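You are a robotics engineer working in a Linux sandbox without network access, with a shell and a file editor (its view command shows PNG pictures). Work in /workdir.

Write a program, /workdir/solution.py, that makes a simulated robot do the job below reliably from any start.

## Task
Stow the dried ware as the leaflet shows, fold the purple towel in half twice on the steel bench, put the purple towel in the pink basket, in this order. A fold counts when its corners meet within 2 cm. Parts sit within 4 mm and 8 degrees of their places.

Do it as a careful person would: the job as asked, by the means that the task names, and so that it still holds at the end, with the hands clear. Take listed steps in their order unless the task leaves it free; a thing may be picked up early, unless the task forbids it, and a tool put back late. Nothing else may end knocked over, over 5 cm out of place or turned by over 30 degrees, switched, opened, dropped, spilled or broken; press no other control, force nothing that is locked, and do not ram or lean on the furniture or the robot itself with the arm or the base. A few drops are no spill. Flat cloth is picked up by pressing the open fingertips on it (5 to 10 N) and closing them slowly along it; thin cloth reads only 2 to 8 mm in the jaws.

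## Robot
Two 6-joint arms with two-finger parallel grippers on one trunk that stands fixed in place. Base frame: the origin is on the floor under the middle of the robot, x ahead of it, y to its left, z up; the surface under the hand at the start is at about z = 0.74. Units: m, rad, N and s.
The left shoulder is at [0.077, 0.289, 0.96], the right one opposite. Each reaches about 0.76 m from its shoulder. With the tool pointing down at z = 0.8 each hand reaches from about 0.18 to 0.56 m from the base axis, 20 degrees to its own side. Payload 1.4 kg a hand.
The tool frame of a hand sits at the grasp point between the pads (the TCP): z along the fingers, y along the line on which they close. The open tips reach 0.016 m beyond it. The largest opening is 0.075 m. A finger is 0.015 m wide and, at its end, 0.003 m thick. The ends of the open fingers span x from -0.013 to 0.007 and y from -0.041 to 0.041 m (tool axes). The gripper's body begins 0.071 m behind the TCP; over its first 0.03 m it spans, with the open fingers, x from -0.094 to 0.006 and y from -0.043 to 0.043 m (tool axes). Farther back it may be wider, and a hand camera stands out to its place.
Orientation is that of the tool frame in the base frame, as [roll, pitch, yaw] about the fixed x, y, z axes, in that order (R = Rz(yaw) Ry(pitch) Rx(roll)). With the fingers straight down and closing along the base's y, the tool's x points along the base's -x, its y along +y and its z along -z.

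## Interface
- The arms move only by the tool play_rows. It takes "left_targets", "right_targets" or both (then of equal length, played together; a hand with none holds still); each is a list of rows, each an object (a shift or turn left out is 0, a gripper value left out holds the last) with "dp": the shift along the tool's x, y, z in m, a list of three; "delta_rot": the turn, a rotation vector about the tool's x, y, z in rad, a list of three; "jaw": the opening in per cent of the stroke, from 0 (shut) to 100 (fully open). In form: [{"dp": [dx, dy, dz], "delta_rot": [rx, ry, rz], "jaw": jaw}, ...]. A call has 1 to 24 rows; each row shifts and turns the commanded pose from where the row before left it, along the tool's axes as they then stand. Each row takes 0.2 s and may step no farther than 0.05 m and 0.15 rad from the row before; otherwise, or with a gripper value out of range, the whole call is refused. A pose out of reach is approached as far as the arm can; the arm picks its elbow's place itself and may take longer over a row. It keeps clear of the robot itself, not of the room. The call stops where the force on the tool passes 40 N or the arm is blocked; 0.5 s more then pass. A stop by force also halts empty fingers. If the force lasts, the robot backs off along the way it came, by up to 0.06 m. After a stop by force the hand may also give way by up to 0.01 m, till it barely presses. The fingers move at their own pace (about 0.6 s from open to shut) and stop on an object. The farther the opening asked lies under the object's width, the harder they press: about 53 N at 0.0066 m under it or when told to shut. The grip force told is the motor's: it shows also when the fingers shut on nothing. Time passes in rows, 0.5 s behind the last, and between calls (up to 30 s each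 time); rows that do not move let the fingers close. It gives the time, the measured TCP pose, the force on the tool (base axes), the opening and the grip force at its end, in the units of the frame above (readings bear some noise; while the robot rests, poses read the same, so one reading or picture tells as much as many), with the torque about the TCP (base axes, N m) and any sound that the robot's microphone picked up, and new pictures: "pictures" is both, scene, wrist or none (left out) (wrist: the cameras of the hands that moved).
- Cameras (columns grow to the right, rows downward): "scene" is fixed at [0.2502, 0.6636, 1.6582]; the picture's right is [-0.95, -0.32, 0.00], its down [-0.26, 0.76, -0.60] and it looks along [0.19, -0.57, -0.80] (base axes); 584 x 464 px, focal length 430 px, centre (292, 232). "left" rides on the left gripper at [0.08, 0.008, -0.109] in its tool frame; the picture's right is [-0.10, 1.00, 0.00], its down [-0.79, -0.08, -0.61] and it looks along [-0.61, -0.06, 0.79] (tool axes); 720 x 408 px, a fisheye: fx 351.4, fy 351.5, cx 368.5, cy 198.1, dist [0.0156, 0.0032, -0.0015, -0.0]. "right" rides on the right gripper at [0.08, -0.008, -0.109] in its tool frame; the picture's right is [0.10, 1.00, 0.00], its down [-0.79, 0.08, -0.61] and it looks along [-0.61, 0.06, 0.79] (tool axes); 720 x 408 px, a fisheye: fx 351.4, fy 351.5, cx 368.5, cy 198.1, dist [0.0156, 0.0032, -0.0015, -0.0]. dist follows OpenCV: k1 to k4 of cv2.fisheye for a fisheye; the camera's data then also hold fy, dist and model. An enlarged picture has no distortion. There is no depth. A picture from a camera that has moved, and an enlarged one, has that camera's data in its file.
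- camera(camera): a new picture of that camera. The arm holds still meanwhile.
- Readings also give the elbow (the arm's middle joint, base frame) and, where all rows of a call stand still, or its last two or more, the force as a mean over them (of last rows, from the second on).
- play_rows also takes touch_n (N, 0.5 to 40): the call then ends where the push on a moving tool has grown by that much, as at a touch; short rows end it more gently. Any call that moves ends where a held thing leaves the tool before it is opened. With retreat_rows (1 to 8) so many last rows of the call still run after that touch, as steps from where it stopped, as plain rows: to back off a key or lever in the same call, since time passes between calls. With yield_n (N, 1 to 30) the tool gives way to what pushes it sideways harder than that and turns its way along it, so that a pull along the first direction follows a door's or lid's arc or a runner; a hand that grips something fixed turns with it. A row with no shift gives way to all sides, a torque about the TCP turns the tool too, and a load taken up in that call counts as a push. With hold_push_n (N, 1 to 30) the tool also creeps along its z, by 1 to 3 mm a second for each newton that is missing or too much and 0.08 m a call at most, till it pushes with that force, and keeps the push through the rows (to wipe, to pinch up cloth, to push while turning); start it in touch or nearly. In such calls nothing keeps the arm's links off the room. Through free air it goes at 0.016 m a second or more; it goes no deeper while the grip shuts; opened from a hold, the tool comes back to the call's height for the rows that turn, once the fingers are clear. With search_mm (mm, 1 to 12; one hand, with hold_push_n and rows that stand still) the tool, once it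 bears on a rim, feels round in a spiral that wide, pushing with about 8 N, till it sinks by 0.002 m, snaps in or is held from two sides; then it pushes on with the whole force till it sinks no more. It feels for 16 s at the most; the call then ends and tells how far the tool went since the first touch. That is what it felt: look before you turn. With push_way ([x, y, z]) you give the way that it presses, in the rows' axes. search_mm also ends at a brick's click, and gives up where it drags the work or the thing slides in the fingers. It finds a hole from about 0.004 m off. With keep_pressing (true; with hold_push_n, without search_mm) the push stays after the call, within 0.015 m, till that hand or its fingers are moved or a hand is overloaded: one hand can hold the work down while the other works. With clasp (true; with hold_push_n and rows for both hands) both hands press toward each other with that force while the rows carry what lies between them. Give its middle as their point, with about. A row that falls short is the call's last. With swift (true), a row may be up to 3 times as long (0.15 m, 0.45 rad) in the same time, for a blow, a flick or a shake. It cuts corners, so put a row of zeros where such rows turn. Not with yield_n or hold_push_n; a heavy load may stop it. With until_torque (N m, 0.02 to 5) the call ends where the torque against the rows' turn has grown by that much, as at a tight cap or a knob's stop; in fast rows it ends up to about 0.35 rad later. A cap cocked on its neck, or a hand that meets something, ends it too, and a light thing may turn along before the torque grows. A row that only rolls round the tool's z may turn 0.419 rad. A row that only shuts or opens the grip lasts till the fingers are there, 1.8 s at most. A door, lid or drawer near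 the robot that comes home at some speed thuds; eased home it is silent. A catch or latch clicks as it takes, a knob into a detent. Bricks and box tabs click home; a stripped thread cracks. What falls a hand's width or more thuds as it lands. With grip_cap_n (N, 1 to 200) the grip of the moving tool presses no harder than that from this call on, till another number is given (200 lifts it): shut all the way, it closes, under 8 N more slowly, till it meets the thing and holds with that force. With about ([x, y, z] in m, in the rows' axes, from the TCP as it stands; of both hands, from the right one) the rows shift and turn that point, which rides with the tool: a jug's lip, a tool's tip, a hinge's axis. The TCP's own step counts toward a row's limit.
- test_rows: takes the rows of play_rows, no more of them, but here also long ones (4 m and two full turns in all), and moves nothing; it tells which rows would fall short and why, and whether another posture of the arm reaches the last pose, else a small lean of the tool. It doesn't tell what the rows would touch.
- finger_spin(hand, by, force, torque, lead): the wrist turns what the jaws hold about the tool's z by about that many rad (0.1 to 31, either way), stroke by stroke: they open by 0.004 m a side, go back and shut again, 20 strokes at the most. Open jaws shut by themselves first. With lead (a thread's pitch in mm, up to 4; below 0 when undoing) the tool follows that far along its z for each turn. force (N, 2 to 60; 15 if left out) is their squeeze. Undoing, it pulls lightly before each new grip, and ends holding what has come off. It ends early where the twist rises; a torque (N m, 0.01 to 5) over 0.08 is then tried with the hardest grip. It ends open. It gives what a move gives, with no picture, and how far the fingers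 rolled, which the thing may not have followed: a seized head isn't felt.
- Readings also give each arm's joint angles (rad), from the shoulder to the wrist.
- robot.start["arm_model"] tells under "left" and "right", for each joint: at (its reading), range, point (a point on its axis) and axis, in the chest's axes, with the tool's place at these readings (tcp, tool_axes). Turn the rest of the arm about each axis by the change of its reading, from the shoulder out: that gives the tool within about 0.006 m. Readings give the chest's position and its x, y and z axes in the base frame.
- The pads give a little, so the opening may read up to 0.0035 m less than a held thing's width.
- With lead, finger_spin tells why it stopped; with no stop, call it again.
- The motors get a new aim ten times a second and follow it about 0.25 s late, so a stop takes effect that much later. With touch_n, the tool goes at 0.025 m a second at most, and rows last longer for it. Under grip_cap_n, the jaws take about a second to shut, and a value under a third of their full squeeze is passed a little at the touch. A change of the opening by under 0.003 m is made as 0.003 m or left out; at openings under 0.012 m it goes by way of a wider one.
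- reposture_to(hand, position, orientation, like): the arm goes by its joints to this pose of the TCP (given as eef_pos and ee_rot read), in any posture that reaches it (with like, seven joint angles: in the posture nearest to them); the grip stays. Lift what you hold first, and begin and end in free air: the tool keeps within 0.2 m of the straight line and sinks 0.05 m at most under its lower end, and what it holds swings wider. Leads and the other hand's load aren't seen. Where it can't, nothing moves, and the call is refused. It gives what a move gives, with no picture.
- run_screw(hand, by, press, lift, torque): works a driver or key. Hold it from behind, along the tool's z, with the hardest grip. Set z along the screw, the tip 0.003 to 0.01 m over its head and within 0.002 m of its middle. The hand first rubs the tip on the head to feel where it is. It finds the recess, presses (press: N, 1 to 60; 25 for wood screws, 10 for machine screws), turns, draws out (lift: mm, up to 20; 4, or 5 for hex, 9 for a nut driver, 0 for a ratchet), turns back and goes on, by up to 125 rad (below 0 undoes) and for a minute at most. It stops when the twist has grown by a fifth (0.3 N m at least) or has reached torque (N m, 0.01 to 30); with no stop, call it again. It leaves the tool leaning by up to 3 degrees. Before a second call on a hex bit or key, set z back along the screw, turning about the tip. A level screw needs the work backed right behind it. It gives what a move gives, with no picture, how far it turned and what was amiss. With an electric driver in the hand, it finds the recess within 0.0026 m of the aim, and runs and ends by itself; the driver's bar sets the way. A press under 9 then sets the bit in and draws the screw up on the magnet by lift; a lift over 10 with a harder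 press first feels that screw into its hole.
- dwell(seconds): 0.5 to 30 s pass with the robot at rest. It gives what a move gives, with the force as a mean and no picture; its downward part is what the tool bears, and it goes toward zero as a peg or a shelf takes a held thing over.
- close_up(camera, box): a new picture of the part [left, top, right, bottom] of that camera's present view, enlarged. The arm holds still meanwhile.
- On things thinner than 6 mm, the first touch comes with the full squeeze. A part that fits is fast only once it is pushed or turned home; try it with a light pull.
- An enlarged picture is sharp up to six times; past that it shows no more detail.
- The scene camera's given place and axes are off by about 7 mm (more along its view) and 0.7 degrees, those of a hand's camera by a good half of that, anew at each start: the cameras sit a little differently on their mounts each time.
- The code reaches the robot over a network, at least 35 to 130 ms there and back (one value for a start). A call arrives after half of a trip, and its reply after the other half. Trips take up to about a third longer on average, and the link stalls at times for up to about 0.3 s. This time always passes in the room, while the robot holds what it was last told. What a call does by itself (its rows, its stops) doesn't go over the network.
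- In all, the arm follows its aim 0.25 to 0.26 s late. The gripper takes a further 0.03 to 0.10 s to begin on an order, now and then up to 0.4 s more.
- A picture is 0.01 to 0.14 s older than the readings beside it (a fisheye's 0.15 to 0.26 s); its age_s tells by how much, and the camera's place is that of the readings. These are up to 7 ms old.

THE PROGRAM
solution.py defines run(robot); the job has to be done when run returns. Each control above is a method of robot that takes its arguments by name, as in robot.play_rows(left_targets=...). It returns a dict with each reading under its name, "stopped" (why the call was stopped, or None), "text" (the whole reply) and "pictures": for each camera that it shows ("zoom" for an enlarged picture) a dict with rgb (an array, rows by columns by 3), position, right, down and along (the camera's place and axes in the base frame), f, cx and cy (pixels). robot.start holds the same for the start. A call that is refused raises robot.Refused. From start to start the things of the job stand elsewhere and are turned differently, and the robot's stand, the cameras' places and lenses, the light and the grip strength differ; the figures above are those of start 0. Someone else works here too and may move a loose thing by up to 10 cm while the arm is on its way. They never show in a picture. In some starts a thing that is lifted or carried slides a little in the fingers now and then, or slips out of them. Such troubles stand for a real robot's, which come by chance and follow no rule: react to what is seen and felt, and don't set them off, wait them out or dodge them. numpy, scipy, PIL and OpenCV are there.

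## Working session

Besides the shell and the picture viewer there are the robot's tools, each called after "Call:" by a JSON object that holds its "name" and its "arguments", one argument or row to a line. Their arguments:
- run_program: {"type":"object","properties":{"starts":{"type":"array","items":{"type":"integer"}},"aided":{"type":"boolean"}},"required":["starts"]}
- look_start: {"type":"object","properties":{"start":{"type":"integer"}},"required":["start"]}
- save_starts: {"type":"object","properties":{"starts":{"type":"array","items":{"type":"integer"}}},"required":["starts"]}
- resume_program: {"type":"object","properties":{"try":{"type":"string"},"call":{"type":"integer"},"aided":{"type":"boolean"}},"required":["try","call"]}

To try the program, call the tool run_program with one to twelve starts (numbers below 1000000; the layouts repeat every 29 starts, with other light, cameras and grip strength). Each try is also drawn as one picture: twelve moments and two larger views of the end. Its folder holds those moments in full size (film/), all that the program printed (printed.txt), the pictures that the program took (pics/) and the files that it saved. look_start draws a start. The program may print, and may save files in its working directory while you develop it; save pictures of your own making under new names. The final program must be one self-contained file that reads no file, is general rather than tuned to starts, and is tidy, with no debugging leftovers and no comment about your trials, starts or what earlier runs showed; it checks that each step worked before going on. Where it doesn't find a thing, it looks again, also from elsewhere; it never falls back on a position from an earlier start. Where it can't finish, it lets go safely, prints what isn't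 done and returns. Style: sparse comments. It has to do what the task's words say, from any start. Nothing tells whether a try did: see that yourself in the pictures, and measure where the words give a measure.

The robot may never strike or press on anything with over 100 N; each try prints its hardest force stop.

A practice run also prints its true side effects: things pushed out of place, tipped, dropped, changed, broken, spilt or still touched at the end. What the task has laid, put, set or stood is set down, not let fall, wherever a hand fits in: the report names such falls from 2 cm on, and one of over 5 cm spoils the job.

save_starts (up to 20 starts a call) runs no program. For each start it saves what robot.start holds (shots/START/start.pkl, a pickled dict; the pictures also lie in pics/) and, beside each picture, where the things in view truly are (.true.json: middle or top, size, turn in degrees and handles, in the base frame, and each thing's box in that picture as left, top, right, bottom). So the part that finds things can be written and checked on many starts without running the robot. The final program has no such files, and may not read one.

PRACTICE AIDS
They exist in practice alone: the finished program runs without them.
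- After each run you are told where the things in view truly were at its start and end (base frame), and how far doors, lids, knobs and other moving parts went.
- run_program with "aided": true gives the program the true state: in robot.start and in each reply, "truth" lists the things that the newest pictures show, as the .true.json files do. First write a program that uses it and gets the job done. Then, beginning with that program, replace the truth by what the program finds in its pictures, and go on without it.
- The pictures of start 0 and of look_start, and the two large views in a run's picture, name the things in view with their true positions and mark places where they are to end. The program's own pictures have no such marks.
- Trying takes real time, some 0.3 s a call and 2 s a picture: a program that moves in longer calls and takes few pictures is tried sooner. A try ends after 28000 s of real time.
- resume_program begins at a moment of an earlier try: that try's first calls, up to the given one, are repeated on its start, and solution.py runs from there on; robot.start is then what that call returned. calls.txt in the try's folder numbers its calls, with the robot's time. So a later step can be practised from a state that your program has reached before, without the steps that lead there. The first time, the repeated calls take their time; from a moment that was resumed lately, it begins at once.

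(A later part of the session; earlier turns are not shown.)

```bash
cd /workdir && ls && wc -l src/*.py && cat tune.py
```

```text
__pycache__
basin_cases.pkl
basin_views.pkl
cal1.py
cal2.py
cal3.py
cal4.py
cals.pkl
crop.py
e.py
e1.py
e2.py
e3.py
e4.py
e5.py
e5lib.py
e6.py
e6_R2.py
e7.py
e8.py
ed.py
fin.py
kin.py
l2.sh
l3.sh
l4.sh
lad.py
ladle.npy
last.sh
m6.sh
mk.sh
mkroom.py
mont.py
off.py
old_g_towel.py
old_g_towel_R1.py
old_g_towel_arch.py
old_g_towel_arch2.py
old_g_towel_hook.py
pics
runs
shots
solution.py
src
start0
t1.py
t10.py
t11.py
t11b.py
t12.py
t13.py
t14.py
t15.py
t16.py
t17.py
t18.py
t19.py
t2.py
t2.sh
t20.py
t21.py
t22.py
t23.py
t24.py
t25.py
t26.py
t27.py
t28.py
t29.py
t3.py
t30.py
t31.py
t32.py
t33.py
t34.py
t35.py
t36.py
t37.py
t4.py
t5.py
t6.py
t7.py
t8.py
t9.py
tl.sh
tune.py
v
v009_0.pkl
v009_1.pkl
v009_21.pkl
v009_3.pkl
var
   177 src/a_core.py
   209 src/b_arm.py
   427 src/c_sight.py
   246 src/d_room.py
   135 src/dev.py
   424 src/e_ware.py
   334 src/f_ladles.py
    79 src/g_shape.py
   400 src/g_towel.py
    36 src/h_main.py
    55 src/x0.py
  2522 total
F=dict(zoom=0,tries=5,over=.018,x1=.005,y1=.0005,z1=.008,g1=.045,s1=.021,margin=.014,roll=64,roll2=52,z=.0065,z2=.014,out=.009,out2=.003,al=.062,rest=.016,ze=.028,short=.006,dx=0,al3=.045)
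```

```bash
cd /workdir && cat src/g_towel.py
```

```text
CORNER_GAP, LAYER = 0.035, 0.0013
HANG, BASKET, BASKET_RIM, BASKET_FLOOR = 0.295, 0.2, BENCH + 0.032, BENCH + 0.004


def tips(p, R):
    """The hand's pose that has the lower edge of the fingertips at p."""
    return p - R @ vec(np.clip(-0.025 * R[2, 0], -0.004, 0.004), 0, TIP), R


def box_round(view, p, size):
    corner = np.clip(view.project(p) - size / 2, 0, view.size - size).astype(int)
    return [*corner.tolist(), *(corner + size).tolist()]


def rolled(roll, facing=-90):
    """Tool axes: the fingers, one over the other, point toward facing and a little to its left."""
    return about(UP, facing + 90) @ about(AHEAD, -roll) @ tool(0, 18)


def trunk_gap(p, R):
    return hand_points(p, R, 0.03)[1][:, 0].min() - 0.185


def awkward(arm, p, R):
    """How ill a place of the fingertips suits an arm: above 3 it cannot be taken."""
    pose = tips(p, R)
    spare = arm.spare(*pose)
    return max(0, 0.3 - spare) + 9 * (spare < 0.08) - 150 * min(0, trunk_gap(*pose))


class Pinch:
    """A pinch across the hem, by a corner; the hem runs along, the side edge inward."""

    def __init__(self, arm, corner, inward, along, swing, lean):
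        along = unit(along + np.cross(inward, UP) * np.sign(np.cross(inward, UP) @ along))
        inward = unit(inward - along * (inward @ along))
        self.arm, self.swing, self.lean = arm, swing, lean
        self.p, self.R = at(corner, BENCH + 0.002) + 0.0125 * inward + TUNE['margin'] * along, tool(bearing(along) + swing, lean)
        # Where on the cloth the inner finger takes hold.
        inner = self.p - corner + about(UP, swing) @ inward * CORNER_GAP / 2
        self.depth, self.margin = inner @ inward, inner @ along
        self.cost = awkward(arm, self.p, self.R) + (swing / 35) ** 2 + abs(lean - 12) / 50


class Hem:
    """Two neighbouring corners; the left hand is for the first."""

    def __init__(self, shape, first, second):
        self.shape, self.corners = shape, (first, second)
        self.middle, chord = (first.p + second.p) / 2, first.p - second.p
        self.yaw = wrap(bearing(chord) - 90)
        length = (second.index - first.index) % len(shape.outline) * Shape.CELL
        self.doubt = (first.doubt + second.doubt + abs(length - SIDE) / 0.03 + abs(self.yaw) / 150
                      + 9 * (not 0.15 < np.linalg.norm(chord) < SIDE + 0.012))

    def pinches(self, arms, middle=None, spin=0.0, leans=(12, 2, 22)):
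        """The best pinch for each hand, as the hem lies or after a slide."""
        R, middle = about(UP, spin), self.middle if middle is None else middle
        return [min((Pinch(arm, middle + R @ (c.p - self.middle), *(R @ e for e in (c.back, c.forth)[::arm.sign]), swing, lean)
                     for swing in range(-30, 31, 10) for lean in leans), key=lambda pinch: pinch.cost)
                for arm, c in zip(arms, self.corners)]


class Cloth(Job):
    """Looking at cloth, and pinching, carrying and sliding it."""

    def __init__(self, room):
        super().__init__(room)
        self.rim = max(tray.p[1] for tray in room.all_of(TRAY)) - 0.155
        self.far, self.lane = min(room.stand.p[0] - 0.125, TUNE.get('far', 0.48)), self.rim + TUNE['over'] + 0.01 - SIDE / 2
        self.last_seen = at(np.median(room.cloth, axis=0) if len(room.cloth) else (self.far - 0.15, self.lane), BENCH)

    def overlook(self, place):
        """Both hands look at a place, from its two sides."""
        paths = {}
        for arm in self.body.arms:
            p = vec(np.clip(place[0] + 0.04, 0.3, self.far - 0.03), np.clip(place[1], -0.3, 0.15) + 0.2 * arm.sign, 0.96)
            paths[arm] = [arm.leaned(at(arm.p, max(arm.p[2], 0.9)), arm.R), arm.leaned(p, tool(-45 * arm.sign), 0.1)]
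        self.body.move({arm: path[:1] for arm, path in paths.items()})
        self.body.move({arm: path[1:] for arm, path in paths.items()}, jaw=0, rest=3)
        return [self.room.look(arm) for arm in self.body.arms]

    def see(self):
        """The towel's whole outline."""
        sweep = [vec(x, self.lane + y, BENCH) for y in (0, 0.25, -0.25) for x in (0.3, self.far)]
        for place in [self.last_seen, *sweep]:
            views = []
            with suppress(Again):
                for _ in range(3):
                    views += self.overlook(place)
                    shape = Shape(views, place)
                    if shape.sure.mean() > 0.97:
                        self.last_seen = shape.middle
                        keep('see', self, views, shape)
                        self.views = views
                        return shape
                    place = shape.outline[~shape.sure].mean(0)
        raise GiveUp("the towel was not found")

    def corner_near(self, views, p, within, above=0.0):
        corner = min(Shape(views, p, z=BENCH + 0.003 + above).corners(), key=lambda c: dist(c.p, p) + 0.005 * c.doubt, default=None)
        keep('corner', self, views, Shape(views, p))
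        if corner is None or dist(corner.p, p) > within:
            raise Again("a corner is not where it should be")
        return corner

    def hover(self, places, gap):
        """places: {arm: (fingertips' place, axes)}. Brings the open hands near them, and looks."""
        poses = {arm: tips(p + 0.03 * UP - 0.04 * R[:, 2], R) for arm, (p, R) in places.items()}
        self.body.move({arm: [(at(p, 0.86), R), (p, R)] for arm, (p, R) in poses.items()}, jaw=gap, rest=3)
        return [self.room.look(arm) for arm in places]

    def press(self, places, thick, push):
        """Sets the open fingertips on the cloth; gives the options that keep them pressed."""
        body, poses = self.body, {arm: tips(p + (0.012 + thick) * UP, R) for arm, (p, R) in places.items()}
        body.move({arm: [pose] for arm, pose in poses.items()}, step=0.02, rest=1)
        for arm, pose in poses.items():
            body.trim(arm, *pose, 0.0015, 1)
        body.move({arm: [(arm.goal()[0] - (0.012 + 0.7 * thick) * UP, None)] for arm in poses}, step=0.005)
        options = {"hold_push_n": push, "push_way": unit(sum(-R[2] for _, R in places.values())).tolist()}
        body.play({arm: [{}] * 4 for arm in poses}, **options)
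        return options

    def pinch(self, places, thick=0.0, push=6, drift=0 * UP):
        """Presses, and closes the fingers slowly along the cloth; the hand follows by drift per metre of gap."""
        options = self.press(places, thick, push)
        for _ in range(4):
            gap = max(arm.gap for arm in places)
            with suppress(Again):
                self.body.grip(list(places), 0, int(gap / 0.004) + 1, drift * gap, **options)
                break
        tlog('pinched', self.body.reply, self.room)

    def slide_jaws(self, arm, gap, still, **options):
        """Brings the jaws to a gap; the finger that lies toward still keeps its place."""
        side = arm.R[:, 1] * np.sign(arm.R[:, 1] @ still)
        for _ in range(3):
            with suppress(Again):
                change = arm.gap - gap
                return self.body.grip([arm], gap, int(abs(change) / 0.004) + 1, side * change / 2, **options)

    def clamp(self, corner, inset, layers):
        """The left hand takes all layers flat between its fingers, where they stand out over the tray's rim.
        Gives the place of the fingertips on the cloth."""
        body, arm, P = self.body, self.body.left, TUNE
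        here, wide = vec(corner[0] - inset, self.rim, BENCH), 0.04 + 0.005 * layers

        def pose(out, z, gap=wide, roll=P['roll']):
            """By the place of the lower fingertip."""
            return here + vec(0, out, z) - rolled(roll) @ vec(0.002, gap / 2 + 0.002, TIP), rolled(roll)

        self.park(body.right)
        self.travel(arm, *pose(0.055, 0.03), 0.88, jaw=wide, rest=3)
        view = self.room.look(arm)
        rel('before', here, self, AHEAD, ASIDE, 'ABCD')
        P.get('zoom') and tipzoom(self.room, arm)
        body.go(arm, *pose(0.04, P['z']), step=0.01, rest=1)
        body.trim(arm, *pose(0.04, P['z']), 0.001, 2)
        f0 = arm.force
        body.go(arm, *pose(P['out'], P['z']), step=0.005, rest=1)
        body.trim(arm, *pose(P['out'], P['z']), 0.002, 1)
        log('   REL in', ((arm.p - pose(0, 0)[0]) * 1e3).round(1), arm.force - f0)
        rel('under', here, self, AHEAD, ASIDE, 'ABCD')
        P.get('zoom') and tipzoom(self.room, arm)
        body.go(arm, *pose(P['out'], P['z2']), step=0.003)
        stages = np.linspace((P['out'], P['z2'], wide, P['roll']), (P['out2'], P['z2'], 0, P['roll2']), 13)[1:]
        with suppress(Again):
            body.play({arm: [arm.row_to(arm.chain.pose(arm.solve(*pose(*stage))[0]), stage[2]) for stage in stages] + [{}]})
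        rel('shut', here, self, AHEAD, ASIDE, 'ABCD'); log('   REL gap %.1f' % (1e3 * arm.gap), ((arm.p + TIP * arm.R[:, 2] - here) * 1e3).round(1))
        P.get('zoom') and tipzoom(self.room, arm)
        if arm.gap < (layers - 0.25) * LAYER:
            self.slip_off(arm, ASIDE)
            raise Again("not all layers are in the fingers")
        return arm.p + TIP * arm.R[:, 2]

    def slip_off(self, arm, way):
        """Opens, and draws the lower finger out from under the cloth."""
        self.slide_jaws(arm, 0.028, -UP)
        self.body.shift(arm, 0.02 * way + 0.002 * UP, step=0.005)
        self.body.shift(arm, 0.04 * UP - 0.04 * arm.R[:, 2], step=0.014)

    def held_at(self, arm, p, R):
        """The pose with the fingertips at p, leaned no more than reach and trunk need."""
        poses = (tips(p, about(ASIDE, tilt) @ R) for tilt in range(0, 41, 4))
        pose = next((pose for pose in poses if trunk_gap(*pose) > 0), tips(p, R))
        for _ in range(2):
            pose = tips(p, arm.leaned(*pose, 0.07)[1])
        return pose

    def carry(self, paths, exact=False, **options):
        """paths: {arm: [(fingertips' place, axes), ...]}."""
        paths = {arm: [self.held_at(arm, *pose) for pose in path] for arm, path in paths.items()}
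        self.body.move(paths, **{"step": 0.02, "jaw": 0, "rest": 1, **options})
        if exact: tlog('  carried', self.body.reply, self.room)
        if min(arm.gap for arm in paths) < 0.0008:
            raise Again("the towel is not in the fingers")
        for arm in paths if exact else ():
            self.body.trim(arm, *paths[arm][-1], 0.002, 1)

    def let_go(self, arms, gap, by, sweep=0 * UP):
        """Opens while the hands shift, so that the held edge has room to fall, and lifts them."""
        self.body.grip(arms, gap, 8, by)
        tlog('  opened', self.body.reply, self.room)
        self.body.move({arm: [(arm.goal()[0] + sweep + 0.003 * UP, None), (arm.goal()[0] + sweep + 0.05 * UP, None)]
                        for arm in arms}, step=0.01)

    def slide(self, start, end, spin):
        """Presses the open fingertips on the towel, and moves and turns it on the bench."""
        start, end = at(start, BENCH + 0.003), at(end, BENCH + 0.003)
        cost, arm, facing, lean = min(
            ((awkward(arm, start, tool(facing, lean)) + awkward(arm, end, tool(facing + spin, lean)) + lean / 100, arm, facing, lean)
             for arm in self.body.arms for facing in range(-135, 136, 15) for lean in (0, 12, 24)), key=lambda way: way[0])
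        log('slide', start, end, spin, cost, arm.side, facing, lean)
        if cost > 3:
            raise Again("the towel is out of reach")
        self.park(self.other(arm))
        self.travel(arm, *tips(start + 0.07 * UP, tool(facing, lean)), jaw=OPEN)
        options = self.press({arm: (start, tool(facing, lean))}, 0.0, 5)
        tlog('  pressed', self.body.reply, self.room)
        self.body.go(arm, at(tips(end, tool(facing + spin, lean))[0], arm.goal()[0][2]), tool(facing + spin, lean), step=0.01, angle=0.06, rest=1, **options)
        self.body.shift(arm, 0.07 * UP, step=0.015)
        self.last_seen = end


class Folding(Cloth):
    """Spreads and folds the towel, and puts it in the basket."""

    def hem_of(self, shape):
        corners = [c for c in shape.corners() if c.doubt < 1.5]
        hem = min((Hem(shape, a, b) for a, b in product(corners, corners) if a is not b), key=lambda h: h.doubt, default=None)
        log('   hems', sorted(round(float(Hem(shape, a, b).doubt), 2) for a, b in product(corners, corners) if a is not b)[:3])
        return hem if hem and hem.doubt < 4 else None

    def arrange(self, hem):
        """Slides the towel to where both hands can take its hem."""
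        places = [(vec(x, self.lane + y, BENCH), spin) for x in (0.3, 0.32) for y in (-0.03, 0, 0.03)
                  for spin in np.arange(-30, 31, 10) - hem.yaw]
        middle, spin = min(places, key=lambda o: sum(p.cost for p in hem.pinches(self.body.arms, *o, (12,)))
                           + 2 * dist(o[0], hem.middle) + abs(o[1]) / 200)
        end = middle + about(UP, spin) @ (hem.shape.middle - hem.middle)
        self.slide(hem.shape.middle, end, np.clip(spin, -90, 90))

    def lay_out(self, pinches):
        """Hangs the towel by its hem and lays half of it down, its left edge over the rim; gives the two corners that lie."""
        hang = lambda: {p.arm: (vec(self.far, self.lane + (SIDE / 2 - p.margin - 0.001) * p.arm.sign, BENCH + HANG),
                                tool(-90 * p.arm.sign + np.clip(p.swing, -10, 10), 15)) for p in pinches}
        self.carry({p.arm: [(p.p + 0.01 * UP, p.R), (p.p + 0.03 * UP, p.R)] for p in pinches}, step=0.01)
        self.carry({p.arm: [(p.p + vec(0.03, 0, 0.07), p.R), (at((p.p + top) / 2, 0.93), blend((top, p.R), (top, R), 0.5)[1])]
                    for p, (top, R) in zip(pinches, hang().values())}, step=0.025, rest=0)
        for attempt in range(4):
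            self.carry({arm: [(top - 0.04 * AHEAD, R), (top, R)] for arm, (top, R) in hang().items()}, step=0.025, rest=5)
            self.carry({arm: [(at(top, BENCH + 0.006) + vec(-0.252 * np.sin(t), 0, 0.25 * np.cos(t)), R)
                              for t in np.radians([8, 22, 36, 50, 64])] for arm, (top, R) in hang().items()}, rest=3)
            views = [self.room.snap(arm) for arm in hang()]
            with suppress(Again):
                a, b = (self.corner_near(views, vec(self.far - 0.065, self.lane + SIDE / 2 * arm.sign, BENCH), 0.06, 0.01 * (arm.sign > 0))
                        for arm in hang())
                short = self.rim + TUNE['over'] - a.p[1]
                log('   far', a.p, b.p, round(a.doubt, 2), round(b.doubt, 2), 'len %.0f short %.0f' % (dist(a.p, b.p) * 1e3, short * 1e3))
                rel('far', vec(0, self.rim, 0), self, AHEAD, ASIDE, 'AB')
                if abs(dist(a.p, b.p) - SIDE + 0.002) < 0.01 and max(a.doubt, b.doubt) < 1.3:
                    if abs(short) < 0.006 + 0.002 * attempt:
                        return a.p, b.p
                    self.lane += 0.7 * short
        raise Again("the towel does not lie flat")

    def first_fold(self, hem):
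        arms, pinches = self.body.arms, hem.pinches(self.body.arms)
        log('   pinches', [(p.swing, p.lean, round(float(p.cost), 2)) for p in pinches])
        if max(p.cost for p in pinches) > 0.8:
            return self.arrange(hem)
        views = self.hover({p.arm: (p.p, p.R) for p in pinches}, CORNER_GAP)
        for view, corner in zip(views, hem.corners):
            seen = self.corner_near([view], corner.p, 0.012).p
            log('   hover', ((seen - corner.p) * 1e3).round(1))
            corner.p = (corner.p + seen) / 2
        pinches = hem.pinches(arms)
        self.pinch({p.arm: (p.p, p.R) for p in pinches})
        ends = self.lay_out(pinches)
        side = unit(ends[0] - ends[1])
        way, paths = np.cross(side, UP), {}
        for p, end in zip(pinches, ends):
            end = at(end, BENCH + 0.014 + TUNE['z1'] * (p.arm.sign > 0)) - (p.depth + TUNE['x1']) * way + (TUNE['y1'] - p.margin * p.arm.sign) * side
            paths[p.arm] = [(end - 0.108 * (1 - np.sin(t)) * way + 0.078 * np.cos(t) * UP, p.arm.R) for t in np.radians([0, 25, 50, 70, 90])]
        self.carry(paths, True)
        self.let_go(arms, TUNE['g1'], TUNE['s1'] * way)
        self.last_seen = (ends[0] + ends[1]) / 2 - SIDE / 4 * way

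    def left_end(self, views, inset, z=0.014):
        """The far corner of the towel's left end, and its edge at some distance from that."""
        shape = Shape(views, vec(self.far - 0.13, self.rim, BENCH), z=BENCH + z)
        keep('end', self, views, shape)
        corner = max(shape.corners(), key=lambda c: c.p @ (0.5, 1, 0), default=None)
        if corner is None or corner.doubt > 2:
            raise Again("the towel's end is not seen")
        edge = shape.outline.take(corner.index + int(inset / Shape.CELL) + np.arange(-6, 7), 0, mode="wrap").mean(0)
        log('   REL end', ((corner.p - (0, self.rim, 0)) * 1e3).round(1)[:2], 'edge %.1f' % ((edge[1] - self.rim) * 1e3), 'doubt %.2f' % corner.doubt)
        rel('true', vec(0, self.rim, 0), self, AHEAD, ASIDE, 'ABCD')
        return corner, edge

    def second_fold(self):
        """The left hand hangs the strip by its left end, lays the other end on the rim, and folds it back."""
        arm, P = self.body.left, TUNE
        corner, edge = self.left_end(self.views, P['al'])
        held = self.clamp(corner.p, P['al'], 2)
        here, depth = vec(held[0], self.rim, BENCH), edge[1] - held[1]
        log('   REL depth %.1f' % (depth * 1e3))
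        path = lambda origin, *stages: {arm: [(origin + vec(0, y, z), rolled(roll)) for y, z, roll in stages]}
        self.carry(path(here, (-0.005, 0.05, 50), (-0.03, 0.15, 40), (-0.03, HANG, 30)), rest=0)
        self.carry(path(here, (0.085, HANG, 30)), step=0.015, rest=6)
        rel('hung', here, self, AHEAD, ASIDE, 'ABCD')
        self.carry(path(here, (0.05, 0.255, 28), (-0.015, 0.225, 26), (-0.075, 0.19, 24), (-0.135, 0.14, 22),
                        (P['rest'] + depth - 0.213, 0.1, 20)), True, step=0.015)
        rel('laid', here, self, AHEAD, ASIDE, 'ABCD')
        self.carry(path(here, (-0.11, 0.115, 25), (-0.06, 0.1, 35)), step=0.014, rest=3)
        target, edge = self.left_end([self.room.snap(arm)], 0.03, 0.011)
        end = at(target.p, BENCH + P['ze']) + vec(held[0] - corner.p[0] + P['dx'], -depth - P['short'], 0)
        self.carry(path(end, (-0.03, 0.05, 50), (0, 0.022, 55), (0, 0, 55)), True, step=0.012)
        rel('tips', arm.p + TIP * arm.R[:, 2], self, AHEAD, ASIDE, 'ABCD')
        P.get('zoom') and tipzoom(self.room, arm, 400)
        self.slip_off(arm, ASIDE)
        self.last_seen = here - SIDE / 4 * ASIDE

    def folds_in(self, shape):
        """How often the outline says that the towel is folded in half."""
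        _, _, (long, short) = shape.box()
        log('   box', shape.box()[0], round(bearing(shape.box()[1][:, 0])), long, short, 'fill %.3f' % (shape.area / long / short))
        if shape.area < 0.86 * long * short or abs(short - 0.139) > 0.012:
            return 0
        return 1 if abs(long - SIDE) < 0.015 else 2 if long < 0.16 else 0

    def find_basket(self):
        """The basket's middle, and the heading of its sides."""
        arm = self.body.left
        for x, y in product((0.03, -0.15), (0.22, 0.05, 0.35)):
            place, views = self.room.stand.point(x, y, BASKET_RIM - BENCH), []
            with suppress(Again):
                for aside in (0, 15, -15):
                    views += filter(None, [self.view_of(arm, place, aside, 0.4)])
                    shape = Shape(views, place, pink, BASKET_RIM)
                    place, axes, sides = shape.box()
                    keep('basket', self, views, shape)
                    log('   basket', place, bearing(axes[:, 0]), sides, shape.sure.mean())
                    if shape.sure.mean() > 0.8 and sides[1] > 0.18:
                        # The near wall's outside widens the outline; the far rim is true.
                        facing = (bearing(axes[:, 0]) + 45) % 90 - 45
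                        return place + heading(facing) * (((shape.outline - place) @ heading(facing)).max() - BASKET / 2), facing
        raise GiveUp("the basket was not found")

    def stow(self, basket, facing):
        """Takes the folded towel by its open end, and lays it in the basket with the spine trailing."""
        arm, P, way = self.body.left, TUNE, heading(facing)
        log('CYC before', own(self, -90))
        held = self.clamp(self.left_end(self.views, P['al3'])[0].p, P['al3'], 4)
        self.carry({arm: [(held + vec(0, y, z), rolled(52)) for y, z in ((-0.01, 0.04), (-0.04, 0.11), (-0.04, 0.17))]}, step=0.015, rest=0)
        log('CYC up    ', own(self, -90))
        origin = at(basket + (SIDE / 4 - P['al3']) * np.cross(UP, way), BASKET_FLOOR)
        path = lambda *stages: {arm: [(origin + x * way + z * UP, rolled(roll, facing)) for x, z, roll in stages]}
        self.carry(path((-0.2, 0.185, 50), (0.05, 0.185, 50)), step=0.025, angle=0.09, rest=4)
        self.carry(path((0.05, 0.135, 50), (0.03, 0.1, 50), (-0.005, 0.055, 46), (-0.033, 0.022, 42), (-0.04, 0.011, 42)), True, step=0.01)
        rel('down', basket, self, way, np.cross(UP, way), 'ABCD')
        P.get('zoom') and tipzoom(self.room, arm, 400)
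        self.slip_off(arm, -0.8 * way)
        rel('left', basket, self, way, np.cross(UP, way), 'ABCD')
        log('CYC after ', own(self, facing))
        self.last_seen = basket

    def put_down(self):
        """After a mishap: lowers what is in the fingers, and lets go."""
        arms = [arm for arm in self.body.arms if 0.0008 < arm.gap < 0.015]
        for arm in self.body.arms:
            arm.aim = arm.read_pose()
        if arms:
            with suppress(Again):
                self.carry({arm: [(vec(max(arm.p[0] - 0.7 * (arm.p[2] - BENCH), 0.26), arm.p[1], BENCH + 0.012), arm.R)] for arm in arms})
        with suppress(Again):
            self.let_go([arm for arm in self.body.arms if arm.p[2] < 0.9] or self.body.arms, 0.04, 0.003 * UP)

    def run(self):
        basket, facing = self.find_basket()
        log('   basket', basket, facing, [(t['centre'], t['yaw']) for c in self.room.robot.calls[-3:] for t in things(c[2], 'pink')][-1:])
        for _ in range(TUNE.get('tries', 14)):
            shape = self.see()
            folds = self.folds_in(shape)
            try:
                if folds == 2:
                    self.stow(basket, facing)
                    return
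                if folds == 1:
                    self.second_fold()
                elif hem := self.hem_of(shape):
                    self.first_fold(hem)
                else:
                    break
            except Again as why:
                log('   AGAIN', why)
                self.put_down()
        raise GiveUp("the towel could not be folded")
```

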